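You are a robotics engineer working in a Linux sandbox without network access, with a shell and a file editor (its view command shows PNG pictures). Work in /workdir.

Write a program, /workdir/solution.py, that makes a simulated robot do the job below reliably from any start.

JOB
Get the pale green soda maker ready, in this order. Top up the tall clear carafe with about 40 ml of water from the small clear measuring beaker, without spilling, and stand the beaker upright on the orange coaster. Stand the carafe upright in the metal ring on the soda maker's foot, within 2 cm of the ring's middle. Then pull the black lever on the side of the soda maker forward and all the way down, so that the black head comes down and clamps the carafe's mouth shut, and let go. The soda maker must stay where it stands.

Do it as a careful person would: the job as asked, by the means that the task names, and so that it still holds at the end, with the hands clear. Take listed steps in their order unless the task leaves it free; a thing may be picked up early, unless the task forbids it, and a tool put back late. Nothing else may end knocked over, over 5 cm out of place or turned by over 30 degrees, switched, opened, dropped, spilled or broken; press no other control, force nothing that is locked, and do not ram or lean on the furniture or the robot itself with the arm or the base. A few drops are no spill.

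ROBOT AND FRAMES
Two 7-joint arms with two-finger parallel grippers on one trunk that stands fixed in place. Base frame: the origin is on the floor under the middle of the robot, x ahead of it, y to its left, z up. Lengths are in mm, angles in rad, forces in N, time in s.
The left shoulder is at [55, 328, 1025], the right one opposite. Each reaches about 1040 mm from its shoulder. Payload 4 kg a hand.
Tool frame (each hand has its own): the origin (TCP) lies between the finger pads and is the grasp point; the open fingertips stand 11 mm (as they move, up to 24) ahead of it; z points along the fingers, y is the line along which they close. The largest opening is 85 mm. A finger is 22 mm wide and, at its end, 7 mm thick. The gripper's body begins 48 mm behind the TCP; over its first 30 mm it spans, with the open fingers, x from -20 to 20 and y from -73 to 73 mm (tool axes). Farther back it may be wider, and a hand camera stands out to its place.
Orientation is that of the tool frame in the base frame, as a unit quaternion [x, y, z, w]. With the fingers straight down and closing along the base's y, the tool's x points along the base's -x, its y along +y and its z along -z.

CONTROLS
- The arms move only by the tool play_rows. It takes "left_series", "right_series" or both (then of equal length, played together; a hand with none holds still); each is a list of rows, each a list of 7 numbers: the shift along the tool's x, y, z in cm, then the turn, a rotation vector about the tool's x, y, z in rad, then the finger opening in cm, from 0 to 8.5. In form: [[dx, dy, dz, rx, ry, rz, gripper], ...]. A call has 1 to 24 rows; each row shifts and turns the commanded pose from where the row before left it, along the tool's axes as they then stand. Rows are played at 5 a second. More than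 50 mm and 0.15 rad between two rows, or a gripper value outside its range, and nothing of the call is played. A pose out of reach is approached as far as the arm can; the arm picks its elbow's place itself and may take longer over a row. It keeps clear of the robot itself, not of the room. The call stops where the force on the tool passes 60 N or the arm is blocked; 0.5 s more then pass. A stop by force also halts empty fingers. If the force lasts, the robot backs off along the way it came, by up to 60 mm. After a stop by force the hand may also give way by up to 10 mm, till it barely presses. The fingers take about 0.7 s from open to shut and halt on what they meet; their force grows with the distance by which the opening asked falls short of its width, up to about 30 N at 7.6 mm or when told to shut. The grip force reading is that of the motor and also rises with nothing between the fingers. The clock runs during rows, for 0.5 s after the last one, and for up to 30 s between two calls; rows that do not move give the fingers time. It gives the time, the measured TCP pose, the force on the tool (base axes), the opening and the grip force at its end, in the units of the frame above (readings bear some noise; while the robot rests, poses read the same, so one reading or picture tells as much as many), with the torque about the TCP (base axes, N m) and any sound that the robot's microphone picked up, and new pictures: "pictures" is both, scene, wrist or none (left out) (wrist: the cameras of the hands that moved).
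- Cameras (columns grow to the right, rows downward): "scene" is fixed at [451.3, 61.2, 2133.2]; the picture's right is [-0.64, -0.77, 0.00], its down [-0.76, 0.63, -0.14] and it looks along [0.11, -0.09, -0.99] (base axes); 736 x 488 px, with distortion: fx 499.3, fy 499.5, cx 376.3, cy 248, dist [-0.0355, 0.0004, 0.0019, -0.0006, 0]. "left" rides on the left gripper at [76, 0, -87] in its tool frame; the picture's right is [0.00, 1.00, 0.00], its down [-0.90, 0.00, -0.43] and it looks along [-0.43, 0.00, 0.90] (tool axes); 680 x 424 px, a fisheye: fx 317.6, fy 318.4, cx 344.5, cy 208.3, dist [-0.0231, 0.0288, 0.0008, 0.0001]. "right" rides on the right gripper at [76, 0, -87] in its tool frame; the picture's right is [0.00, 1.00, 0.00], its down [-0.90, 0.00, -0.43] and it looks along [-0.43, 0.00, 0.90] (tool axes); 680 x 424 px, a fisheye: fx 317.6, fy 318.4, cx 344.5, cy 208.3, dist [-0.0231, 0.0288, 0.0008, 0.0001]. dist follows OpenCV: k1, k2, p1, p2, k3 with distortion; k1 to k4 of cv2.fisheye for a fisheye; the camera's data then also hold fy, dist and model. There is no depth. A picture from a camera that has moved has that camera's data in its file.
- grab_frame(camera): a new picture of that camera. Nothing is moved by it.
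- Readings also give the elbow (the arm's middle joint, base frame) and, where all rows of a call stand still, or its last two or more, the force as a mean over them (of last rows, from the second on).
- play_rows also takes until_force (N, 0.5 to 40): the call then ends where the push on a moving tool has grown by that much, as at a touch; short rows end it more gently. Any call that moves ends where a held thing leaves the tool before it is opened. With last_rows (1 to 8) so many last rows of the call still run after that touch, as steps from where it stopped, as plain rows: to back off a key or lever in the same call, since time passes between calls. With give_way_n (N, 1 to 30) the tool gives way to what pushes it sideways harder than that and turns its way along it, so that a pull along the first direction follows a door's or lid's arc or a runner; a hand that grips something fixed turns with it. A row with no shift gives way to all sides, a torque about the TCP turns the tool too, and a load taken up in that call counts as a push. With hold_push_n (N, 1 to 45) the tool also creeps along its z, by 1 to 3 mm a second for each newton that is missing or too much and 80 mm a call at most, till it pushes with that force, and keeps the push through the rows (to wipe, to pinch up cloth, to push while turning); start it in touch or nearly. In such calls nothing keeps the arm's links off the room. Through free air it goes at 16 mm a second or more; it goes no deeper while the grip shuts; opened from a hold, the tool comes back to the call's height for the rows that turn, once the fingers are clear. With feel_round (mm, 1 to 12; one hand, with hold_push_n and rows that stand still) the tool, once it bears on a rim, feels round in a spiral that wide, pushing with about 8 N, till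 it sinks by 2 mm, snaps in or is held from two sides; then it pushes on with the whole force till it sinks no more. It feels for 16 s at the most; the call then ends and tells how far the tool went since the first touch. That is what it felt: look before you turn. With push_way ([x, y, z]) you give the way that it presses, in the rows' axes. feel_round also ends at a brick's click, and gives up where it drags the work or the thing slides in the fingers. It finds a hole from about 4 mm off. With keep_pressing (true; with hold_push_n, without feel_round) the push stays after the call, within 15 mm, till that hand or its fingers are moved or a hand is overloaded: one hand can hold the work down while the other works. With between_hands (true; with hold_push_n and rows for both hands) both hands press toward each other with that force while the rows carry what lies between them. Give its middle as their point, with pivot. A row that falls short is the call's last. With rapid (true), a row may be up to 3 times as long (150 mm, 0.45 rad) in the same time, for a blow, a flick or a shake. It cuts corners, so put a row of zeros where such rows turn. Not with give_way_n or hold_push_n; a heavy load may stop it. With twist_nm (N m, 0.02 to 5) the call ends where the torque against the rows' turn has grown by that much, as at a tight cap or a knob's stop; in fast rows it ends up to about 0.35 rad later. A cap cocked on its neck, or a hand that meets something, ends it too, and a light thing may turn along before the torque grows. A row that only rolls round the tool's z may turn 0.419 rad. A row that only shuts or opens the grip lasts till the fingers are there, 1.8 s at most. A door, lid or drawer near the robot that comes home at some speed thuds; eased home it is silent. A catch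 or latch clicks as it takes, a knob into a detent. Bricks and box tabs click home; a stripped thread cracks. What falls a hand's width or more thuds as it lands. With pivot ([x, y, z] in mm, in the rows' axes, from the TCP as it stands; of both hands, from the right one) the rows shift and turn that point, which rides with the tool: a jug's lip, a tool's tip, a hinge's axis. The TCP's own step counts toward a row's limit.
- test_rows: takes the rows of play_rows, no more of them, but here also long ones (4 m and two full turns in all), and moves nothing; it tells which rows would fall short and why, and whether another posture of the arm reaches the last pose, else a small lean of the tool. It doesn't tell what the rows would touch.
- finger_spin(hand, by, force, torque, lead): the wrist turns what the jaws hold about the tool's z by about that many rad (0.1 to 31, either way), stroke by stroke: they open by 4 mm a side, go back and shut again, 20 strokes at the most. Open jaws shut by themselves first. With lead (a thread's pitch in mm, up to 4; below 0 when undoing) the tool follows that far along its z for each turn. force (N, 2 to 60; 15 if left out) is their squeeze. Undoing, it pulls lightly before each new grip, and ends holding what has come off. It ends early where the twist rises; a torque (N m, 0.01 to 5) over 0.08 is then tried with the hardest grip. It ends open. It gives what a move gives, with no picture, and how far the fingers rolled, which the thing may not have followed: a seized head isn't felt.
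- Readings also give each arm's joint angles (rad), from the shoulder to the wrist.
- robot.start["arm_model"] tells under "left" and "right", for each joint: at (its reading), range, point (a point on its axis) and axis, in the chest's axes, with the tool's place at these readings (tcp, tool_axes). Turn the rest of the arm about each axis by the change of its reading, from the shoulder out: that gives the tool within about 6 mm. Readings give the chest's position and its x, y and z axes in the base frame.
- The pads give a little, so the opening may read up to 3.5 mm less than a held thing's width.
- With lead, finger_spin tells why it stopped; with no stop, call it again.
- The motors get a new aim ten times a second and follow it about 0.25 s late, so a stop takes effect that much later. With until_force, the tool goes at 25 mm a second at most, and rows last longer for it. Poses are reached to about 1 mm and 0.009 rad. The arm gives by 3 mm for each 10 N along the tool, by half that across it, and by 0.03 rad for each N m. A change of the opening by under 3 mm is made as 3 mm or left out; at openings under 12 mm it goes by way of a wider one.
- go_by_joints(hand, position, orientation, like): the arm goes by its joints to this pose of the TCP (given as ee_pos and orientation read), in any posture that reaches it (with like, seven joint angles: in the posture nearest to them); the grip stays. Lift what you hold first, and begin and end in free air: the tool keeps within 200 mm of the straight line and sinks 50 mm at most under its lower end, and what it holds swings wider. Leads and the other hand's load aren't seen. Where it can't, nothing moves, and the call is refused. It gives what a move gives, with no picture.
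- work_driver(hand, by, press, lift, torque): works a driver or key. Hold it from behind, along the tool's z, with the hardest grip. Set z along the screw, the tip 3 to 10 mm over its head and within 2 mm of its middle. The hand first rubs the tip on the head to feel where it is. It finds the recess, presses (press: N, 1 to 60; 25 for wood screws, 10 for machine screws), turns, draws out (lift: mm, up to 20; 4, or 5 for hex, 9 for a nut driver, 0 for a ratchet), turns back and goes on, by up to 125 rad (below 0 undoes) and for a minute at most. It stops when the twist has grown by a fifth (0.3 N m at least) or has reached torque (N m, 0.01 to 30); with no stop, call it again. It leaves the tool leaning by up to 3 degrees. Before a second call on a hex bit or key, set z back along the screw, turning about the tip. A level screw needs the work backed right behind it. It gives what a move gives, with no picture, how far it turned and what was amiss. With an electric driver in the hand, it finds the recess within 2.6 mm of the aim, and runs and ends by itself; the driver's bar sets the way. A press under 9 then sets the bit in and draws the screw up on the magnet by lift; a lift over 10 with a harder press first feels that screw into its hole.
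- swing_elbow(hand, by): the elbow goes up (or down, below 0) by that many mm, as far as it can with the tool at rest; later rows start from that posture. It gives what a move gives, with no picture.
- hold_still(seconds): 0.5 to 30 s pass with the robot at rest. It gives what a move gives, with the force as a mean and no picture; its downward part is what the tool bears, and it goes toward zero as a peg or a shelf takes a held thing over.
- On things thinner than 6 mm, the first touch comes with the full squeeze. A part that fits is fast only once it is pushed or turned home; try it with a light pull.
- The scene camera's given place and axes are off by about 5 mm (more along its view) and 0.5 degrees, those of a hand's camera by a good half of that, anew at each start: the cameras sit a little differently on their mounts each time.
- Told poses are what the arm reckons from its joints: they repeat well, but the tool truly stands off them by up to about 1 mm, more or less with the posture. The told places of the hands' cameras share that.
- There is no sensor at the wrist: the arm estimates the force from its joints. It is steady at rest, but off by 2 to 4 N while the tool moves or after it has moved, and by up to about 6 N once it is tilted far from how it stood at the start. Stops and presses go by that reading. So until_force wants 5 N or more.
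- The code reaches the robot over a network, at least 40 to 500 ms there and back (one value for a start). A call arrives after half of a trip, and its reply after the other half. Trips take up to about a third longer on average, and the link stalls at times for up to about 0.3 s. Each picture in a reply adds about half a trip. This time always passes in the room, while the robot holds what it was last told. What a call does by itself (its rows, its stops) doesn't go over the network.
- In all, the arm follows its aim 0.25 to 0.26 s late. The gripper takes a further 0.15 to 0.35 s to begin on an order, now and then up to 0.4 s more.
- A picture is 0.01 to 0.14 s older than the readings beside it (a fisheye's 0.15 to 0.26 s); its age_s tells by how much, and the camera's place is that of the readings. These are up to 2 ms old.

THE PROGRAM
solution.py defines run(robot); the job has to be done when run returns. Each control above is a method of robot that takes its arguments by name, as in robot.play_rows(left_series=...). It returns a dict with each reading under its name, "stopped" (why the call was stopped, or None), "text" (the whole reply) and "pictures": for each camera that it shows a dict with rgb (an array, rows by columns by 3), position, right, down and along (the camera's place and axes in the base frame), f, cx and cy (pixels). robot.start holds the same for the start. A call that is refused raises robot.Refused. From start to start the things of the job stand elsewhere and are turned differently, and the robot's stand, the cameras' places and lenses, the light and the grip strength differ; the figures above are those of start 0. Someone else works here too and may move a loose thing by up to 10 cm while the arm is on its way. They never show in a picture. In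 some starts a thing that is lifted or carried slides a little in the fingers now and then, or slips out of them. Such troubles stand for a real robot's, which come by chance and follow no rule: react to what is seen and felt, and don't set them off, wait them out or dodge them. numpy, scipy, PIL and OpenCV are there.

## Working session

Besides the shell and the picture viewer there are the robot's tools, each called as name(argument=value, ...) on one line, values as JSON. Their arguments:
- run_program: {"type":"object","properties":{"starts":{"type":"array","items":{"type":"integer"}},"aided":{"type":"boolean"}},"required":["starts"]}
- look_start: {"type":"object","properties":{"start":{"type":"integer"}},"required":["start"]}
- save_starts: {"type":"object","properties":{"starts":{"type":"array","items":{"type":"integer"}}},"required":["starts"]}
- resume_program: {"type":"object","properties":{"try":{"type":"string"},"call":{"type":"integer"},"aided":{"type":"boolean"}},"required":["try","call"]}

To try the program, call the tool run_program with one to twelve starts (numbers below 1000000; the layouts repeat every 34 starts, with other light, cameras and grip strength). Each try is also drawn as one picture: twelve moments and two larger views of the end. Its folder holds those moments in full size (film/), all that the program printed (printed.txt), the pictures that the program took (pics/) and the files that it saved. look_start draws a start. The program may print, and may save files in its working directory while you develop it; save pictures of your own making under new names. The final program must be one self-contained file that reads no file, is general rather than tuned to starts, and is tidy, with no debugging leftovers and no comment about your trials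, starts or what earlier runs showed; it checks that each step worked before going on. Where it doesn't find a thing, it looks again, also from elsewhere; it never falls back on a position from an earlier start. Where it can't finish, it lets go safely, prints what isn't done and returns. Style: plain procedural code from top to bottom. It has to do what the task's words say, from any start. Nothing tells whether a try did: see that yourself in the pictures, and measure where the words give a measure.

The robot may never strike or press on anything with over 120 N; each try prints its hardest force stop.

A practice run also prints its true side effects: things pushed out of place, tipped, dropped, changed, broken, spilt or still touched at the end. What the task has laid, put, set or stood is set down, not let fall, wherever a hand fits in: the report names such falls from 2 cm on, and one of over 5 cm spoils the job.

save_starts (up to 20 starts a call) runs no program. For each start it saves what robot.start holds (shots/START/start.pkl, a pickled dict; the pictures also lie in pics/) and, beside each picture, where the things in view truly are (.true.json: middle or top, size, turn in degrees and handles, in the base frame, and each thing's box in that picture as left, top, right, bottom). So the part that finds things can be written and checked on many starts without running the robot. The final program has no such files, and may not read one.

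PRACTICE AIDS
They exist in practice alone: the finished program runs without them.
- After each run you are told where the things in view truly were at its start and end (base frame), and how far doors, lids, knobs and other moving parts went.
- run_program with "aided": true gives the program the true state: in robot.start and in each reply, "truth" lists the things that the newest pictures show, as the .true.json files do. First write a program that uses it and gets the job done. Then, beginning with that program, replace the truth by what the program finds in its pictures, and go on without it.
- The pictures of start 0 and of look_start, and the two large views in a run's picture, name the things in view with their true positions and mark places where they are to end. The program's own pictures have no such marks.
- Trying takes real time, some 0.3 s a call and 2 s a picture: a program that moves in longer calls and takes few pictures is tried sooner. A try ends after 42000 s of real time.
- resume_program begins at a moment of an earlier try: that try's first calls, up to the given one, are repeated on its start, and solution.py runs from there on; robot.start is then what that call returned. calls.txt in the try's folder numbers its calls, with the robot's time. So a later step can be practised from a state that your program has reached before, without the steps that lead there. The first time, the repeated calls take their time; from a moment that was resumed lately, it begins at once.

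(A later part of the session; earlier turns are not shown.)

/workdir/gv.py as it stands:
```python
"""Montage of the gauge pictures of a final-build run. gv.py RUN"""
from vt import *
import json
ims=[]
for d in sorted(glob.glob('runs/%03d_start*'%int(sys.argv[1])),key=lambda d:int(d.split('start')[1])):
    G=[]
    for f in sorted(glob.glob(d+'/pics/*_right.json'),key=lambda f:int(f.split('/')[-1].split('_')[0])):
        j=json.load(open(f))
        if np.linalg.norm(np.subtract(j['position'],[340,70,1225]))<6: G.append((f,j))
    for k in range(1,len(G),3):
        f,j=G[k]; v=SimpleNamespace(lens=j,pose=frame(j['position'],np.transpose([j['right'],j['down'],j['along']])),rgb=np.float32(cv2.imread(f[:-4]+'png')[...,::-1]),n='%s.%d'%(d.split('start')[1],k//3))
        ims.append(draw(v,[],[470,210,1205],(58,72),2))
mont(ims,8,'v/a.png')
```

run_program(starts=[99,100,103,104,105])

```text
start 99: the program ran to its end; ended at 418 s after 204 calls; force stops 0; side effects: none; picture: runs/053_start99/film.png
truly, at the start (base frame, mm): small measuring beaker middle [556.0, 207.0, 945.0], turned -47.0 degrees; soda carafe middle [546.0, 80.0, 1007.0], turned -139.0 degrees; cork coaster middle [755.0, 146.0, 913.0], turned 130.0 degrees; soda maker stand top [755.0, -10.0, 926.0], turned -90.0 degrees; soda maker clamp lever middle [770.0, -64.0, 1268.0], turned to 0.1 degrees (shut 0.0, open 85.0); strawberry middle [550.0, -338.0, 929.0], turned -154.0 degrees; strawberry middle [581.0, -297.0, 929.0], turned 86.0 degrees; blue berry dish middle [580.0, -320.0, 921.0], turned 90.0 degrees; strawberry middle [604.0, -330.0, 930.0], turned -29.0 degrees; yellow pasta dish middle [615.0, 370.0, 936.0], turned 90.0 degrees; pasta maker start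 button middle [701.0, 325.0, 1123.0], slid to -0.0 (shut 0.0, open 3.0); pasta die ring middle [689.0, 370.0, 1035.0], turned to 60.0 degrees (shut 0.0, open 60.0); white milk pitcher middle [570.0, -100.0, 972.0], turned -90.0 degrees; blender speed dial middle [717.0, -320.0, 995.0], turned to 0.0 degrees (shut 0.0, open 120.0); blender jug middle [810.0, -345.0, 1163.0], turned -90.0 degrees; blender drive middle [810.0, -320.0, 1056.0], turned to 0.0 degrees (shut 0.0, open 180.0)
truly, at the end (base frame, mm): small measuring beaker middle [735.0, 149.0, 951.0], turned -8.0 degrees; soda carafe middle [753.0, -11.0, 1023.0], turned -173.0 degrees; cork coaster middle [755.0, 146.0, 913.0], turned 130.0 degrees; soda maker clamp lever middle [733.0, -65.0, 1235.0], turned to 85.0 degrees (shut 0.0, open 85.0); pasta maker start button middle [701.0, 325.0, 1123.0], slid to -0.0 (shut 0.0, open 3.0); white milk pitcher middle [570.0, -100.0, 972.0], turned -90.0 degrees; strawberry middle [550.0, -338.0, 929.0], turned -154.0 degrees; pasta die ring middle [689.0, 370.0, 1035.0], turned to 60.0 degrees (shut 0.0, open 60.0); strawberry middle [581.0, -297.0, 929.0], turned 86.0 degrees; blue berry dish middle [580.0, -320.0, 921.0], turned 90.0 degrees; yellow pasta dish middle [615.0, 370.0, 936.0], turned 90.0 degrees; strawberry middle [604.0, -330.0, 930.0], turned -29.0 degrees; blender speed dial middle [717.0, -320.0, 995.0], turned to 0.0 degrees (shut 0.0, open 120.0); blender lid middle [810.0, -320.0, 1272.0], turned -90.0 degrees; soda maker head middle [754.0, -11.0, 1130.0], slid to 51.9 (shut 0.0, open 53.0); blender jug middle [810.0, -345.0, 1163.0], turned -90.0 degrees
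truly, parts that move: soda maker clamp lever turns from 0 (shut) to 85 (open) degrees: 0.1 at the start, 0.1 to 85 on the way, 85 at the end; pasta maker start button slides from 0 (shut) to 3 (open) mm: -0 at the start, -0 to -0 on the way, -0 at the end; pasta die ring turns from 0 (shut) to 60 (open) degrees: 60 at the start, 60 to 60 on the way, 60 at the end; blender speed dial turns from 0 (shut) to 120 (open) degrees: 0 at the start, 0 to 0 on the way, 0 at the end; blender drive turns from 0 (shut) to 180 (open) degrees: 0 at the start, 0 to 0 on the way, 0 at the end; soda maker head slides from 0 (shut) to 53 (open) mm: 0.2 at the start, 0.2 to 51.9 on the way, 51.9 at the end; soda maker gas button slides from 0 (shut) to 8 (open) mm: -0 at the start, -0 to -0 on the way, -0 at the end; pasta maker lid turns from 0 (shut) to 98 (open) degrees: -0 at the start, -0 to -0 on the way, -0 at the end
Done: about 37 ml added, beaker on the coaster, carafe clamped in the ring.

start 100: the program ran to its end; ended at 451 s after 241 calls; force stops 0; side effects: none; picture: runs/053_start100/film.png
truly, at the start (base frame, mm): small measuring beaker middle [577.0, 164.0, 945.0], turned -148.0 degrees; soda carafe middle [562.0, -10.0, 1007.0], turned 14.0 degrees; cork coaster middle [805.0, 140.0, 913.0], turned -100.0 degrees; soda maker stand top [755.0, -60.0, 926.0], turned -90.0 degrees; soda maker clamp lever middle [770.0, -114.0, 1268.0], turned to 0.1 degrees (shut 0.0, open 85.0); strawberry middle [550.0, -388.0, 929.0], turned -154.0 degrees; strawberry middle [581.0, -347.0, 929.0], turned 86.0 degrees; blue berry dish middle [580.0, -370.0, 921.0], turned 90.0 degrees; strawberry middle [604.0, -380.0, 930.0], turned -29.0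 degrees; white milk pitcher middle [570.0, -150.0, 972.0], turned -90.0 degrees; yellow pasta dish middle [615.0, 320.0, 936.0], turned 90.0 degrees; pasta die ring middle [689.0, 320.0, 1035.0], turned to 60.0 degrees (shut 0.0, open 60.0); pasta maker start button middle [701.0, 275.0, 1123.0], slid to -0.0 (shut 0.0, open 3.0); blender speed dial middle [717.0, -370.0, 995.0], turned to 0.0 degrees (shut 0.0, open 120.0); flour crock middle [610.0, 660.0, 965.0], turned -90.0 degrees; blender jug middle [810.0, -395.0, 1163.0], turned -90.0 degrees
truly, at the end (base frame, mm): small measuring beaker middle [824.0, 133.0, 951.0], turned -169.0 degrees; soda carafe middle [752.0, -61.0, 1023.0], turned -2.0 degrees; cork coaster middle [805.0, 140.0, 913.0], turned -100.0 degrees; soda maker clamp lever middle [731.0, -115.0, 1235.0], turned to 85.0 degrees (shut 0.0, open 85.0); pasta maker start button middle [701.0, 275.0, 1123.0], slid to -0.0 (shut 0.0, open 3.0); white milk pitcher middle [570.0, -150.0, 972.0], turned -90.0 degrees; pasta die ring middle [689.0, 320.0, 1035.0], turned to 60.0 degrees (shut 0.0, open 60.0); yellow pasta dish middle [615.0, 320.0, 936.0], turned 90.0 degrees; strawberry middle [581.0, -347.0, 929.0], turned 86.0 degrees; strawberry middle [550.0, -388.0, 929.0], turned -154.0 degrees; blue berry dish middle [580.0, -370.0, 921.0], turned 90.0 degrees; strawberry middle [604.0, -380.0, 930.0], turned -29.0 degrees; soda maker head middle [752.0, -61.0, 1130.0], slid to 51.9 (shut 0.0, open 53.0); soda maker gas button middle [777.0, -61.0, 1274.0], slid to -0.0 (shut 0.0, open 8.0); blender speed dial middle [717.0, -370.0, 995.0], turned to 0.0 degrees (shut 0.0, open 120.0); blender lid middle [810.0, -370.0, 1272.0], turned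 -90.0 degrees
truly, parts that move: soda maker clamp lever turns from 0 (shut) to 85 (open) degrees: 0.1 at the start, 0.1 to 85 on the way, 85 at the end; pasta die ring turns from 0 (shut) to 60 (open) degrees: 60 at the start, 60 to 60 on the way, 60 at the end; pasta maker start button slides from 0 (shut) to 3 (open) mm: -0 at the start, -0 to -0 on the way, -0 at the end; blender speed dial turns from 0 (shut) to 120 (open) degrees: 0 at the start, 0 to 0 on the way, 0 at the end; soda maker head slides from 0 (shut) to 53 (open) mm: 0.2 at the start, 0.2 to 51.9 on the way, 51.9 at the end; soda maker gas button slides from 0 (shut) to 8 (open) mm: -0 at the start, -0 to -0 on the way, -0 at the end; pasta maker lid turns from 0 (shut) to 98 (open) degrees: -0 at the start, -0 to -0 on the way, -0 at the end; cutlery top drawer slides from 0 (shut) to 445 (open) mm: 0 at the start, 0 to 0 on the way, 0 at the end
Done: about 39 ml added, beaker on the coaster, carafe clamped in the ring.

start 103: the program ran to its end; ended at 465 s after 239 calls; force stops 0; side effects: none; picture: runs/053_start103/film.png
truly, at the start (base frame, mm): small measuring beaker middle [590.0, 170.0, 945.0], turned 180.0 degrees; soda carafe middle [576.0, 25.0, 1007.0], turned 35.0 degrees; cork coaster middle [809.0, 102.0, 913.0], turned -58.0 degrees; soda maker stand top [755.0, -60.0, 926.0], turned -90.0 degrees; soda maker clamp lever middle [770.0, -114.0, 1268.0], turned to 0.1 degrees (shut 0.0, open 85.0); strawberry middle [550.0, -388.0, 929.0], turned -154.0 degrees; strawberry middle [581.0, -347.0, 929.0], turned 86.0 degrees; blue berry dish middle [580.0, -370.0, 921.0], turned 90.0 degrees; strawberry middle [604.0, -380.0, 930.0],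 turned -29.0 degrees; white milk pitcher middle [570.0, -150.0, 972.0], turned -90.0 degrees; yellow pasta dish middle [615.0, 320.0, 936.0], turned 90.0 degrees; pasta die ring middle [689.0, 320.0, 1035.0], turned to 60.0 degrees (shut 0.0, open 60.0); pasta maker start button middle [701.0, 275.0, 1123.0], slid to -0.0 (shut 0.0, open 3.0); blender speed dial middle [717.0, -370.0, 995.0], turned to 0.0 degrees (shut 0.0, open 120.0); flour crock middle [610.0, 660.0, 965.0], turned -90.0 degrees; blender jug middle [810.0, -395.0, 1163.0], turned -90.0 degrees
truly, at the end (base frame, mm): small measuring beaker middle [829.0, 101.0, 951.0], turned 174.0 degrees; soda carafe middle [752.0, -60.0, 1023.0], turned 19.0 degrees; cork coaster middle [809.0, 102.0, 913.0], turned -58.0 degrees; soda maker clamp lever middle [733.0, -113.0, 1235.0], turned to 85.0 degrees (shut 0.0, open 85.0); pasta maker start button middle [701.0, 275.0, 1123.0], slid to -0.0 (shut 0.0, open 3.0); white milk pitcher middle [570.0, -150.0, 972.0], turned -90.0 degrees; pasta die ring middle [689.0, 320.0, 1035.0], turned to 60.0 degrees (shut 0.0, open 60.0); yellow pasta dish middle [615.0, 320.0, 936.0], turned 90.0 degrees; strawberry middle [581.0, -347.0, 929.0], turned 86.0 degrees; strawberry middle [550.0, -388.0, 929.0], turned -154.0 degrees; blue berry dish middle [580.0, -370.0, 921.0], turned 90.0 degrees; strawberry middle [604.0, -380.0, 930.0], turned -29.0 degrees; soda maker head middle [754.0, -59.0, 1130.0], slid to 51.9 (shut 0.0, open 53.0); soda maker gas button middle [779.0, -59.0, 1274.0], slid to -0.0 (shut 0.0, open 8.0); blender speed dial middle [717.0, -370.0, 995.0], turned to 0.0 degrees (shut 0.0, open 120.0); blender lid middle [810.0, -370.0, 1272.0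], turned -90.0 degrees
truly, parts that move: soda maker clamp lever turns from 0 (shut) to 85 (open) degrees: 0.1 at the start, 0.1 to 85 on the way, 85 at the end; pasta die ring turns from 0 (shut) to 60 (open) degrees: 60 at the start, 60 to 60 on the way, 60 at the end; pasta maker start button slides from 0 (shut) to 3 (open) mm: -0 at the start, -0 to -0 on the way, -0 at the end; blender speed dial turns from 0 (shut) to 120 (open) degrees: 0 at the start, 0 to 0 on the way, 0 at the end; soda maker head slides from 0 (shut) to 53 (open) mm: 0.2 at the start, 0.2 to 51.9 on the way, 51.9 at the end; soda maker gas button slides from 0 (shut) to 8 (open) mm: -0 at the start, -0 to -0 on the way, -0 at the end; pasta maker lid turns from 0 (shut) to 98 (open) degrees: -0 at the start, -0 to -0 on the way, -0 at the end; cutlery top drawer slides from 0 (shut) to 445 (open) mm: 0 at the start, 0 to 0 on the way, 0 at the end
Done: about 39 ml added, beaker on the coaster, carafe clamped in the ring.

start 104: the program ran to its end; ended at 412 s after 223 calls; force stops 0; side effects: none; picture: runs/053_start104/film.png
truly, at the start (base frame, mm): small measuring beaker middle [540.0, 163.0, 945.0], turned -13.0 degrees; soda carafe middle [568.0, 42.0, 1007.0], turned -9.0 degrees; cork coaster middle [778.0, 126.0, 913.0], turned -44.0 degrees; soda maker stand top [755.0, -60.0, 926.0], turned -90.0 degrees; soda maker clamp lever middle [770.0, -114.0, 1268.0], turned to 0.1 degrees (shut 0.0, open 85.0); strawberry middle [550.0, -388.0, 929.0], turned -154.0 degrees; strawberry middle [581.0, -347.0, 929.0], turned 86.0 degrees; blue berry dish middle [580.0, -370.0, 921.0], turned 90.0 degrees; strawberry middle [604.0, -380.0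, 930.0], turned -29.0 degrees; white milk pitcher middle [570.0, -150.0, 972.0], turned -90.0 degrees; yellow pasta dish middle [615.0, 320.0, 936.0], turned 90.0 degrees; pasta die ring middle [689.0, 320.0, 1035.0], turned to 60.0 degrees (shut 0.0, open 60.0); pasta maker start button middle [701.0, 275.0, 1123.0], slid to -0.0 (shut 0.0, open 3.0); blender speed dial middle [717.0, -370.0, 995.0], turned to 0.0 degrees (shut 0.0, open 120.0); flour crock middle [610.0, 660.0, 965.0], turned -90.0 degrees; blender jug middle [810.0, -395.0, 1163.0], turned -90.0 degrees
truly, at the end (base frame, mm): small measuring beaker middle [758.0, 126.0, 951.0], turned 1.0 degrees; soda carafe middle [754.0, -60.0, 1023.0], turned -25.0 degrees; cork coaster middle [778.0, 126.0, 913.0], turned -44.0 degrees; soda maker clamp lever middle [734.0, -114.0, 1235.0], turned to 85.0 degrees (shut 0.0, open 85.0); pasta maker start button middle [701.0, 275.0, 1123.0], slid to -0.0 (shut 0.0, open 3.0); white milk pitcher middle [570.0, -150.0, 972.0], turned -90.0 degrees; pasta die ring middle [689.0, 320.0, 1035.0], turned to 60.0 degrees (shut 0.0, open 60.0); yellow pasta dish middle [615.0, 320.0, 936.0], turned 90.0 degrees; strawberry middle [581.0, -347.0, 929.0], turned 86.0 degrees; strawberry middle [550.0, -388.0, 929.0], turned -154.0 degrees; blue berry dish middle [580.0, -370.0, 921.0], turned 90.0 degrees; strawberry middle [604.0, -380.0, 930.0], turned -29.0 degrees; soda maker head middle [754.0, -60.0, 1130.0], slid to 51.9 (shut 0.0, open 53.0); soda maker gas button middle [779.0, -60.0, 1274.0], slid to -0.0 (shut 0.0, open 8.0); blender speed dial middle [717.0, -370.0, 995.0], turned to 0.0 degrees (shut 0.0, open 120.0); blender lid middle [810.0, -370.0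, 1272.0], turned -90.0 degrees
truly, parts that move: soda maker clamp lever turns from 0 (shut) to 85 (open) degrees: 0.1 at the start, 0.1 to 85 on the way, 85 at the end; pasta die ring turns from 0 (shut) to 60 (open) degrees: 60 at the start, 60 to 60 on the way, 60 at the end; pasta maker start button slides from 0 (shut) to 3 (open) mm: -0 at the start, -0 to -0 on the way, -0 at the end; blender speed dial turns from 0 (shut) to 120 (open) degrees: 0 at the start, 0 to 0 on the way, 0 at the end; soda maker head slides from 0 (shut) to 53 (open) mm: 0.2 at the start, 0.2 to 51.9 on the way, 51.9 at the end; soda maker gas button slides from 0 (shut) to 8 (open) mm: -0 at the start, -0 to -0 on the way, -0 at the end; pasta maker lid turns from 0 (shut) to 98 (open) degrees: -0 at the start, -0 to -0 on the way, -0 at the end; cutlery top drawer slides from 0 (shut) to 445 (open) mm: 0 at the start, 0 to 0 on the way, 0 at the end
Done: about 36 ml added, beaker on the coaster, carafe clamped in the ring.

start 105: the program ran to its end; ended at 571 s after 253 calls; force stops 0; side effects: none; picture: runs/053_start105/film.png
truly, at the start (base frame, mm): small measuring beaker middle [646.0, 57.0, 945.0], turned -148.0 degrees; soda carafe middle [563.0, -71.0, 1007.0], turned 96.0 degrees; cork coaster middle [823.0, 49.0, 913.0], turned 131.0 degrees; soda maker stand top [755.0, -110.0, 926.0], turned -90.0 degrees; soda maker clamp lever middle [770.0, -164.0, 1268.0], turned to 0.1 degrees (shut 0.0, open 85.0); white milk pitcher middle [570.0, -200.0, 972.0], turned -90.0 degrees; strawberry middle [550.0, -438.0, 929.0], turned -154.0 degrees; strawberry middle [581.0, -397.0, 929.0], turned 86.0 degrees; blue berry dish middle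 [580.0, -420.0, 921.0], turned 90.0 degrees; yellow pasta dish middle [615.0, 270.0, 936.0], turned 90.0 degrees; strawberry middle [604.0, -430.0, 930.0], turned -29.0 degrees; pasta die ring middle [689.0, 270.0, 1035.0], turned to 60.0 degrees (shut 0.0, open 60.0); pasta maker start button middle [701.0, 225.0, 1123.0], slid to -0.0 (shut 0.0, open 3.0); blender speed dial middle [717.0, -420.0, 995.0], turned to 0.0 degrees (shut 0.0, open 120.0); flour crock middle [610.0, 610.0, 965.0], turned -90.0 degrees; soda maker head middle [755.0, -110.0, 1182.0], slid to 0.2 (shut 0.0, open 53.0)
truly, at the end (base frame, mm): small measuring beaker middle [843.0, 50.0, 951.0], turned -179.0 degrees; soda carafe middle [751.0, -112.0, 1023.0], turned 80.0 degrees; cork coaster middle [823.0, 49.0, 913.0], turned 131.0 degrees; soda maker clamp lever middle [732.0, -165.0, 1235.0], turned to 85.0 degrees (shut 0.0, open 85.0); white milk pitcher middle [570.0, -200.0, 972.0], turned -90.0 degrees; pasta maker start button middle [701.0, 225.0, 1123.0], slid to -0.0 (shut 0.0, open 3.0); pasta die ring middle [689.0, 270.0, 1035.0], turned to 60.0 degrees (shut 0.0, open 60.0); yellow pasta dish middle [615.0, 270.0, 936.0], turned 90.0 degrees; soda maker head middle [753.0, -111.0, 1130.0], slid to 51.9 (shut 0.0, open 53.0); strawberry middle [581.0, -397.0, 929.0], turned 86.0 degrees; soda maker gas button middle [778.0, -111.0, 1274.0], slid to -0.0 (shut 0.0, open 8.0); strawberry middle [550.0, -438.0, 929.0], turned -154.0 degrees; blue berry dish middle [580.0, -420.0, 921.0], turned 90.0 degrees; strawberry middle [604.0, -430.0, 930.0], turned -29.0 degrees; blender speed dial middle [717.0, -420.0, 995.0], turned to 0.0 degrees (shut 0.0, open 120.0)
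truly, parts that move: soda maker clamp lever turns from 0 (shut) to 85 (open) degrees: 0.1 at the start, 0.1 to 85 on the way, 85 at the end; pasta die ring turns from 0 (shut) to 60 (open) degrees: 60 at the start, 60 to 60 on the way, 60 at the end; pasta maker start button slides from 0 (shut) to 3 (open) mm: -0 at the start, -0 to -0 on the way, -0 at the end; blender speed dial turns from 0 (shut) to 120 (open) degrees: 0 at the start, 0 to 0 on the way, 0 at the end; soda maker head slides from 0 (shut) to 53 (open) mm: 0.2 at the start, 0.2 to 51.9 on the way, 51.9 at the end; soda maker gas button slides from 0 (shut) to 8 (open) mm: -0 at the start, -0 to -0 on the way, -0 at the end; pasta maker lid turns from 0 (shut) to 98 (open) degrees: -0 at the start, -0 to -0 on the way, -0 at the end; cutlery top drawer slides from 0 (shut) to 445 (open) mm: 0 at the start, 0 to 0 on the way, 0 at the end
Done: about 40 ml added, beaker on the coaster, carafe clamped in the ring.
```

```bash
cd /workdir; export OMP_NUM_THREADS=1 OPENBLAS_NUM_THREADS=1; python gv.py 53; cp v/a.png v/g53.png
```

```text
(no output)
```

run_program(starts=[106,107,108,109,110])

```text
start 106: the program ran to its end; ended at 506 s after 259 calls; force stops 0; side effects: none; picture: runs/054_start106/film.png
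truly, at the start (base frame, mm): small measuring beaker middle [640.0, 170.0, 945.0], turned 180.0 degrees; soda carafe middle [571.0, 57.0, 1007.0], turned -121.0 degrees; cork coaster middle [881.0, 130.0, 913.0], turned 147.0 degrees; soda maker stand top [805.0, -60.0, 926.0], turned -90.0 degrees; soda maker clamp lever middle [820.0, -114.0, 1268.0], turned to 0.1 degrees (shut 0.0, open 85.0); strawberry middle [600.0, -388.0, 929.0], turned -154.0 degrees; strawberry middle [631.0, -347.0, 929.0], turned 86.0 degrees; blue berry dish middle [630.0, -370.0, 921.0], turned 90.0 degrees; white milk pitcher middle [620.0, -150.0, 972.0], turned -90.0 degrees; strawberry middle [654.0, -380.0, 930.0], turned -29.0 degrees; yellow pasta dish middle [665.0, 320.0, 936.0], turned 90.0 degrees; pasta die ring middle [739.0, 320.0, 1035.0], turned to 60.0 degrees (shut 0.0, open 60.0); pasta maker start button middle [751.0, 275.0, 1123.0], slid to -0.0 (shut 0.0, open 3.0); blender speed dial middle [767.0, -370.0, 995.0], turned to 0.0 degrees (shut 0.0, open 120.0)
truly, at the end (base frame, mm): small measuring beaker middle [899.0, 125.0, 951.0], turned -166.0 degrees; soda carafe middle [803.0, -58.0, 1023.0], turned -141.0 degrees; cork coaster middle [881.0, 130.0, 913.0], turned 147.0 degrees; soda maker stand top [803.0, -59.0, 926.0], turned -91.0 degrees; soda maker clamp lever middle [782.0, -113.0, 1235.0], turned to 85.0 degrees (shut 0.0, open 85.0); white milk pitcher middle [620.0, -150.0, 972.0], turned -90.0 degrees; pasta maker start button middle [751.0, 275.0, 1123.0], slid to -0.0 (shut 0.0, open 3.0); pasta die ring middle [739.0, 320.0, 1035.0], turned to 60.0 degrees (shut 0.0, open 60.0); strawberry middle [600.0, -388.0, 929.0], turned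 -154.0 degrees; strawberry middle [631.0, -347.0, 929.0], turned 86.0 degrees; yellow pasta dish middle [665.0, 320.0, 936.0], turned 90.0 degrees; blue berry dish middle [630.0, -370.0, 921.0], turned 90.0 degrees; strawberry middle [654.0, -380.0, 930.0], turned -29.0 degrees
truly, parts that move: soda maker clamp lever turns from 0 (shut) to 85 (open) degrees: 0.1 at the start, 0.1 to 85 on the way, 85 at the end; pasta die ring turns from 0 (shut) to 60 (open) degrees: 60 at the start, 60 to 60 on the way, 60 at the end; pasta maker start button slides from 0 (shut) to 3 (open) mm: -0 at the start, -0 to -0 on the way, -0 at the end; blender speed dial turns from 0 (shut) to 120 (open) degrees: 0 at the start, 0 to 0 on the way, 0 at the end; soda maker head slides from 0 (shut) to 53 (open) mm: 0.2 at the start, 0.2 to 51.9 on the way, 51.9 at the end; soda maker gas button slides from 0 (shut) to 8 (open) mm: -0 at the start, -0 to -0 on the way, -0 at the end; pasta maker lid turns from 0 (shut) to 98 (open) degrees: -0 at the start, -0 to -0 on the way, -0 at the end; cutlery top drawer slides from 0 (shut) to 445 (open) mm: 0 at the start, 0 to 0 on the way, 0 at the end
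Done: about 39 ml added, beaker on the coaster, carafe clamped in the ring.

start 107: the program ran to its end; ended at 608 s after 304 calls; force stops 0; side effects: none; picture: runs/054_start107/film.png
truly, at the start (base frame, mm): small measuring beaker middle [461.0, 149.0, 945.0], turned 69.0 degrees; soda carafe middle [465.0, 32.0, 1007.0], turned 163.0 degrees; cork coaster middle [766.0, 99.0, 913.0], turned 44.0 degrees; soda maker stand top [705.0, -60.0, 926.0], turned -90.0 degrees; soda maker clamp lever middle [720.0, -114.0, 1268.0], turned to 0.1 degrees (shut 0.0, open 85.0); strawberry middle [500.0, -388.0, 929.0], turned -154.0 degrees; strawberry middle [531.0, -347.0, 929.0], turned 86.0 degrees; blue berry dish middle [530.0, -370.0, 921.0], turned 90.0 degrees; strawberry middle [554.0, -380.0, 930.0], turned -29.0 degrees; yellow pasta dish middle [565.0, 320.0, 936.0], turned 90.0 degrees; white milk pitcher middle [520.0, -150.0, 972.0], turned -90.0 degrees; pasta die ring middle [639.0, 320.0, 1035.0], turned to 60.0 degrees (shut 0.0, open 60.0); pasta maker start button middle [651.0, 275.0, 1123.0], slid to -0.0 (shut 0.0, open 3.0); blender speed dial middle [667.0, -370.0, 995.0], turned to 0.0 degrees (shut 0.0, open 120.0); blender jug middle [760.0, -395.0, 1163.0], turned -90.0 degrees; blender lid middle [760.0, -370.0, 1272.0], turned -90.0 degrees
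truly, at the end (base frame, mm): small measuring beaker middle [786.0, 101.0, 951.0], turned -180.0 degrees; soda carafe middle [706.0, -60.0, 1023.0], turned 143.0 degrees; cork coaster middle [766.0, 99.0, 913.0], turned 44.0 degrees; soda maker clamp lever middle [683.0, -114.0, 1235.0], turned to 85.0 degrees (shut 0.0, open 85.0); pasta maker start button middle [651.0, 275.0, 1123.0], slid to -0.0 (shut 0.0, open 3.0); white milk pitcher middle [520.0, -150.0, 972.0], turned -90.0 degrees; pasta die ring middle [639.0, 320.0, 1035.0], turned to 60.0 degrees (shut 0.0, open 60.0); yellow pasta dish middle [565.0, 320.0, 936.0], turned 90.0 degrees; strawberry middle [531.0, -347.0, 929.0], turned 86.0 degrees; strawberry middle [500.0, -388.0, 929.0], turned -154.0 degrees; soda maker head middle [704.0, -60.0, 1130.0], slid to 51.9 (shut 0.0, open 53.0); blue berry dish middle [530.0, -370.0, 921.0], turned 90.0 degrees; soda maker gas button middle [729.0, -60.0, 1274.0], slid to -0.0 (shut 0.0, open 8.0); strawberry middle [554.0, -380.0, 930.0], turned -29.0 degrees; blender speed dial middle [667.0, -370.0, 995.0], turned to 0.0 degrees (shut 0.0, open 120.0); blender lid middle [760.0, -370.0, 1272.0], turned -90.0 degrees
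truly, parts that move: soda maker clamp lever turns from 0 (shut) to 85 (open) degrees: 0.1 at the start, 0.1 to 85 on the way, 85 at the end; pasta die ring turns from 0 (shut) to 60 (open) degrees: 60 at the start, 60 to 60 on the way, 60 at the end; pasta maker start button slides from 0 (shut) to 3 (open) mm: -0 at the start, -0 to -0 on the way, -0 at the end; blender speed dial turns from 0 (shut) to 120 (open) degrees: 0 at the start, 0 to 0 on the way, 0 at the end; soda maker head slides from 0 (shut) to 53 (open) mm: 0.2 at the start, 0.2 to 51.9 on the way, 51.9 at the end; soda maker gas button slides from 0 (shut) to 8 (open) mm: -0 at the start, -0 to -0 on the way, -0 at the end; pasta maker lid turns from 0 (shut) to 98 (open) degrees: -0 at the start, -0 to -0 on the way, -0 at the end; cutlery top drawer slides from 0 (shut) to 445 (open) mm: 0 at the start, 0 to 0 on the way, 0 at the end
Looking again, because the carafe slid in the fingers
Done: about 36 ml added, beaker on the coaster, carafe clamped in the ring.

start 108: the program ran to its end; ended at 874 s after 382 calls; force stops 0; side effects: none; picture: runs/054_start108/film.png
truly, at the start (base frame, mm): small measuring beaker middle [580.0, 79.0, 945.0], turned -60.0 degrees; soda carafe middle [468.0, 15.0, 1007.0], turned 1.0 degrees; cork coaster middle [794.0, 81.0, 913.0], turned 110.0 degrees; soda maker stand top [705.0, -110.0, 926.0], turned -90.0 degrees; soda maker clamp lever middle [720.0, -164.0, 1268.0], turned to 0.1 degrees (shut 0.0, open 85.0); white milk pitcher middle [520.0, -200.0, 972.0], turned -90.0 degrees; strawberry middle [500.0, -438.0, 929.0], turned -154.0 degrees; strawberry middle [531.0, -397.0, 929.0], turned 86.0 degrees; blue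 berry dish middle [530.0, -420.0, 921.0], turned 90.0 degrees; yellow pasta dish middle [565.0, 270.0, 936.0], turned 90.0 degrees; strawberry middle [554.0, -430.0, 930.0], turned -29.0 degrees; pasta die ring middle [639.0, 270.0, 1035.0], turned to 60.0 degrees (shut 0.0, open 60.0); pasta maker start button middle [651.0, 225.0, 1123.0], slid to -0.0 (shut 0.0, open 3.0); blender speed dial middle [667.0, -420.0, 995.0], turned to 0.0 degrees (shut 0.0, open 120.0); flour crock middle [560.0, 610.0, 965.0], turned -90.0 degrees; blender jug middle [760.0, -445.0, 1163.0], turned -90.0 degrees
truly, at the end (base frame, mm): small measuring beaker middle [813.0, 72.0, 951.0], turned -170.0 degrees; soda carafe middle [704.0, -110.0, 1023.0], turned -33.0 degrees; cork coaster middle [794.0, 81.0, 913.0], turned 110.0 degrees; soda maker clamp lever middle [683.0, -164.0, 1235.0], turned to 85.0 degrees (shut 0.0, open 85.0); pasta maker start button middle [651.0, 225.0, 1123.0], slid to -0.0 (shut 0.0, open 3.0); white milk pitcher middle [520.0, -200.0, 972.0], turned -90.0 degrees; pasta die ring middle [639.0, 270.0, 1035.0], turned to 60.0 degrees (shut 0.0, open 60.0); soda maker head middle [704.0, -110.0, 1130.0], slid to 51.9 (shut 0.0, open 53.0); yellow pasta dish middle [565.0, 270.0, 936.0], turned 90.0 degrees; soda maker gas button middle [729.0, -110.0, 1274.0], slid to -0.0 (shut 0.0, open 8.0); strawberry middle [531.0, -397.0, 929.0], turned 86.0 degrees; strawberry middle [500.0, -438.0, 929.0], turned -154.0 degrees; blue berry dish middle [530.0, -420.0, 921.0], turned 90.0 degrees; strawberry middle [554.0, -430.0, 930.0], turned -29.0 degrees; blender speed dial middle [667.0, -420.0, 995.0], turned to 0.0 degrees (shut 0.0, open 120.0); blender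 lid middle [760.0, -420.0, 1272.0], turned -90.0 degrees
truly, parts that move: soda maker clamp lever turns from 0 (shut) to 85 (open) degrees: 0.1 at the start, 0.1 to 85 on the way, 85 at the end; pasta die ring turns from 0 (shut) to 60 (open) degrees: 60 at the start, 60 to 60 on the way, 60 at the end; pasta maker start button slides from 0 (shut) to 3 (open) mm: -0 at the start, -0 to -0 on the way, -0 at the end; blender speed dial turns from 0 (shut) to 120 (open) degrees: 0 at the start, 0 to 0 on the way, 0 at the end; soda maker head slides from 0 (shut) to 53 (open) mm: 0.2 at the start, 0.2 to 51.9 on the way, 51.9 at the end; soda maker gas button slides from 0 (shut) to 8 (open) mm: -0 at the start, -0 to -0 on the way, -0 at the end; pasta maker lid turns from 0 (shut) to 98 (open) degrees: -0 at the start, -0 to -0 on the way, -0 at the end; cutlery top drawer slides from 0 (shut) to 445 (open) mm: 0 at the start, 0 to 0 on the way, 0 at the end
Looking again, because the beaker slipped out of the fingers
Looking again, because there is no clear way for the hand
Looking again, because the beaker slid in the fingers
Done: about 40 ml added, beaker on the coaster, carafe clamped in the ring.

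start 109: the program ran to its end; ended at 702 s after 309 calls; force stops 0; side effects: none; picture: runs/054_start109/film.png
truly, at the start (base frame, mm): small measuring beaker middle [592.0, 231.0, 945.0], turned 14.0 degrees; soda carafe middle [555.0, 118.0, 1007.0], turned 159.0 degrees; cork coaster middle [830.0, 149.0, 913.0], turned -119.0 degrees; soda maker stand top [755.0, -10.0, 926.0], turned -90.0 degrees; soda maker clamp lever middle [770.0, -64.0, 1268.0], turned to 0.1 degrees (shut 0.0, open 85.0); strawberry middle [550.0, -338.0, 929.0], turned -154.0 degrees; strawberry middle [581.0, -297.0, 929.0], turned 86.0 degrees; blue berry dish middle [580.0, -320.0, 921.0], turned 90.0 degrees; strawberry middle [604.0, -330.0, 930.0], turned -29.0 degrees; yellow pasta dish middle [615.0, 370.0, 936.0], turned 90.0 degrees; pasta maker start button middle [701.0, 325.0, 1123.0], slid to -0.0 (shut 0.0, open 3.0); pasta die ring middle [689.0, 370.0, 1035.0], turned to 60.0 degrees (shut 0.0, open 60.0); white milk pitcher middle [570.0, -100.0, 972.0], turned -90.0 degrees; blender speed dial middle [717.0, -320.0, 995.0], turned to 0.0 degrees (shut 0.0, open 120.0); blender jug middle [810.0, -345.0, 1163.0], turned -90.0 degrees; blender drive middle [810.0, -320.0, 1056.0], turned to 0.0 degrees (shut 0.0, open 180.0)
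truly, at the end (base frame, mm): small measuring beaker middle [813.0, 147.0, 951.0], turned 13.0 degrees; soda carafe middle [750.0, -11.0, 1023.0], turned 128.0 degrees; cork coaster middle [830.0, 149.0, 913.0], turned -119.0 degrees; soda maker clamp lever middle [732.0, -64.0, 1236.0], turned to 84.3 degrees (shut 0.0, open 85.0); pasta maker start button middle [701.0, 325.0, 1123.0], slid to -0.0 (shut 0.0, open 3.0); white milk pitcher middle [570.0, -100.0, 972.0], turned -90.0 degrees; pasta die ring middle [689.0, 370.0, 1035.0], turned to 60.0 degrees (shut 0.0, open 60.0); strawberry middle [550.0, -338.0, 929.0], turned -154.0 degrees; strawberry middle [581.0, -297.0, 929.0], turned 86.0 degrees; blue berry dish middle [580.0, -320.0, 921.0], turned 90.0 degrees; yellow pasta dish middle [615.0, 370.0, 936.0], turned 90.0 degrees; strawberry middle [604.0, -330.0, 930.0], turned -29.0 degrees; blender speed dial middle [717.0, -320.0, 995.0], turned to 0.0 degrees (shut 0.0, open 120.0); blender lid middle [810.0, -320.0, 1272.0], turned -90.0 degrees; soda maker head middle [753.0, -11.0, 1130.0], slid to 51.9 (shut 0.0, open 53.0); blender jug middle [810.0, -345.0, 1163.0], turned -90.0 degrees
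truly, parts that move: soda maker clamp lever turns from 0 (shut) to 85 (open) degrees: 0.1 at the start, 0.1 to 85 on the way, 84.3 at the end; pasta maker start button slides from 0 (shut) to 3 (open) mm: -0 at the start, -0 to -0 on the way, -0 at the end; pasta die ring turns from 0 (shut) to 60 (open) degrees: 60 at the start, 60 to 60 on the way, 60 at the end; blender speed dial turns from 0 (shut) to 120 (open) degrees: 0 at the start, 0 to 0 on the way, 0 at the end; blender drive turns from 0 (shut) to 180 (open) degrees: 0 at the start, 0 to 0 on the way, 0 at the end; soda maker head slides from 0 (shut) to 53 (open) mm: 0.2 at the start, 0.2 to 51.9 on the way, 51.9 at the end; soda maker gas button slides from 0 (shut) to 8 (open) mm: -0 at the start, -0 to -0 on the way, -0 at the end; pasta maker lid turns from 0 (shut) to 98 (open) degrees: -0 at the start, -0 to -0 on the way, -0 at the end
Done: about 42 ml added, beaker on the coaster, carafe clamped in the ring.

start 110: the program ran to its end; ended at 539 s after 285 calls; force stops 0; side effects: none; picture: runs/054_start110/film.png
truly, at the start (base frame, mm): small measuring beaker middle [612.0, 217.0, 945.0], turned -170.0 degrees; soda carafe middle [624.0, 51.0, 1007.0], turned 143.0 degrees; cork coaster middle [830.0, 161.0, 913.0], turned -76.0 degrees; soda maker stand top [805.0, -10.0, 926.0], turned -90.0 degrees; soda maker clamp lever middle [820.0, -64.0, 1268.0], turned to 0.1 degrees (shut 0.0, open 85.0); strawberry middle [600.0, -338.0, 929.0], turned -154.0 degrees; strawberry middle [631.0, -297.0, 929.0], turned 86.0 degrees; blue berry dish middle [630.0, -320.0, 921.0], turned 90.0 degrees; strawberry middle [654.0, -330.0, 930.0], turned -29.0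 degrees; yellow pasta dish middle [665.0, 370.0, 936.0], turned 90.0 degrees; white milk pitcher middle [620.0, -100.0, 972.0], turned -90.0 degrees; pasta maker start button middle [751.0, 325.0, 1123.0], slid to -0.0 (shut 0.0, open 3.0); pasta die ring middle [739.0, 370.0, 1035.0], turned to 60.0 degrees (shut 0.0, open 60.0); blender speed dial middle [767.0, -320.0, 995.0], turned to 0.0 degrees (shut 0.0, open 120.0)
truly, at the end (base frame, mm): small measuring beaker middle [850.0, 163.0, 951.0], turned -179.0 degrees; soda carafe middle [802.0, -12.0, 1023.0], turned 127.0 degrees; cork coaster middle [830.0, 161.0, 913.0], turned -76.0 degrees; soda maker clamp lever middle [781.0, -66.0, 1235.0], turned to 85.0 degrees (shut 0.0, open 85.0); white milk pitcher middle [620.0, -100.0, 972.0], turned -90.0 degrees; pasta maker start button middle [751.0, 325.0, 1123.0], slid to -0.0 (shut 0.0, open 3.0); strawberry middle [600.0, -338.0, 929.0], turned -154.0 degrees; strawberry middle [631.0, -297.0, 929.0], turned 86.0 degrees; pasta die ring middle [739.0, 370.0, 1035.0], turned to 60.0 degrees (shut 0.0, open 60.0); blue berry dish middle [630.0, -320.0, 921.0], turned 90.0 degrees; yellow pasta dish middle [665.0, 370.0, 936.0], turned 90.0 degrees; strawberry middle [654.0, -330.0, 930.0], turned -29.0 degrees
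truly, parts that move: soda maker clamp lever turns from 0 (shut) to 85 (open) degrees: 0.1 at the start, 0.1 to 85 on the way, 85 at the end; pasta maker start button slides from 0 (shut) to 3 (open) mm: -0 at the start, -0 to -0 on the way, -0 at the end; pasta die ring turns from 0 (shut) to 60 (open) degrees: 60 at the start, 60 to 60 on the way, 60 at the end; blender speed dial turns from 0 (shut) to 120 (open) degrees: 0 at the start, 0 to 0 on the way, 0 at the end; soda maker head slides from 0 (shut) to 53 (open) mm: 0.2 at the start, 0.2 to 51.9 on the way, 51.9 at the end; soda maker gas button slides from 0 (shut) to 8 (open) mm: -0 at the start, -0 to -0 on the way, -0 at the end; pasta maker lid turns from 0 (shut) to 98 (open) degrees: -0 at the start, -0 to -0 on the way, -0 at the end; cutlery top drawer slides from 0 (shut) to 445 (open) mm: 0 at the start, 0 to 0 on the way, 0 at the end
Looking again, because the beaker slid in the fingers
Done: about 39 ml added, beaker on the coaster, carafe clamped in the ring.
```

```bash
cd /workdir && md5sum solution.py src_053/solution_final.py runs/053_start99/solution.py runs/054_start110/solution.py; export OMP_NUM_THREADS=1 OPENBLAS_NUM_THREADS=1; python gv.py 53; cp v/a.png v/g53.png; python gv.py 54; cp v/a.png v/g54.png; python - <<'E'
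import cv2, glob, numpy as np
ims=[]
for d in sorted(glob.glob('runs/05[34]_start*'),key=lambda d:int(d.split('start')[1])):
    im=cv2.imread(d+'/film.png'); h,w=im.shape[:2]
    c=cv2.resize(im[int(h*0.6):,w//2:],(480,300),interpolation=cv2.INTER_AREA)
    cv2.putText(c,d.split('start')[1],(5,292),0,0.8,(255,255,255),2); ims.append(c)
ims+=[np.zeros_like(ims[0])]*(-len(ims)%4)
cv2.imwrite('v/ends.png',np.vstack([np.hstack(ims[k:k+4]) for k in range(0,len(ims),4)]))
E
for f in runs/05[34]_start*/printed.txt; do echo "$f: $(tr '\n' ';' < $f)"; done
```

```text
797d00e986ed6abf9af60cf3bf4e91ab  solution.py
797d00e986ed6abf9af60cf3bf4e91ab  src_053/solution_final.py
797d00e986ed6abf9af60cf3bf4e91ab  runs/053_start99/solution.py
797d00e986ed6abf9af60cf3bf4e91ab  runs/054_start110/solution.py
runs/053_start100/printed.txt: Done: about 39 ml added, beaker on the coaster, carafe clamped in the ring.;
runs/053_start103/printed.txt: Done: about 39 ml added, beaker on the coaster, carafe clamped in the ring.;
runs/053_start104/printed.txt: Done: about 36 ml added, beaker on the coaster, carafe clamped in the ring.;
runs/053_start105/printed.txt: Done: about 40 ml added, beaker on the coaster, carafe clamped in the ring.;
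runs/053_start99/printed.txt: Done: about 37 ml added, beaker on the coaster, carafe clamped in the ring.;
runs/054_start106/printed.txt: Done: about 39 ml added, beaker on the coaster, carafe clamped in the ring.;
runs/054_start107/printed.txt: Looking again, because the carafe slid in the fingers;Done: about 36 ml added, beaker on the coaster, carafe clamped in the ring.;
runs/054_start108/printed.txt: Looking again, because the beaker slipped out of the fingers;Looking again, because there is no clear way for the hand;Looking again, because the beaker slid in the fingers;Done: about 40 ml added, beaker on the coaster, carafe clamped in the ring.;
runs/054_start109/printed.txt: Done: about 42 ml added, beaker on the coaster, carafe clamped in the ring.;
runs/054_start110/printed.txt: Looking again, because the beaker slid in the fingers;Done: about 39 ml added, beaker on the coaster, carafe clamped in the ring.;
```

```bash
cd /workdir && md5sum solution.py src_053/solution_final.py && ls -la v/g53.png v/g54.png v/ends.png && wc -l solution.py
```

```text
797d00e986ed6abf9af60cf3bf4e91ab  solution.py
797d00e986ed6abf9af60cf3bf4e91ab  src_053/solution_final.py
-rw-r--r-- 1 agent agent 2516996 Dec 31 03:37 v/ends.png
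-rw-r--r-- 1 agent agent 1195870 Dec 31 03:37 v/g53.png
-rw-r--r-- 1 agent agent 1290409 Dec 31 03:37 v/g54.png
1364 solution.py
```

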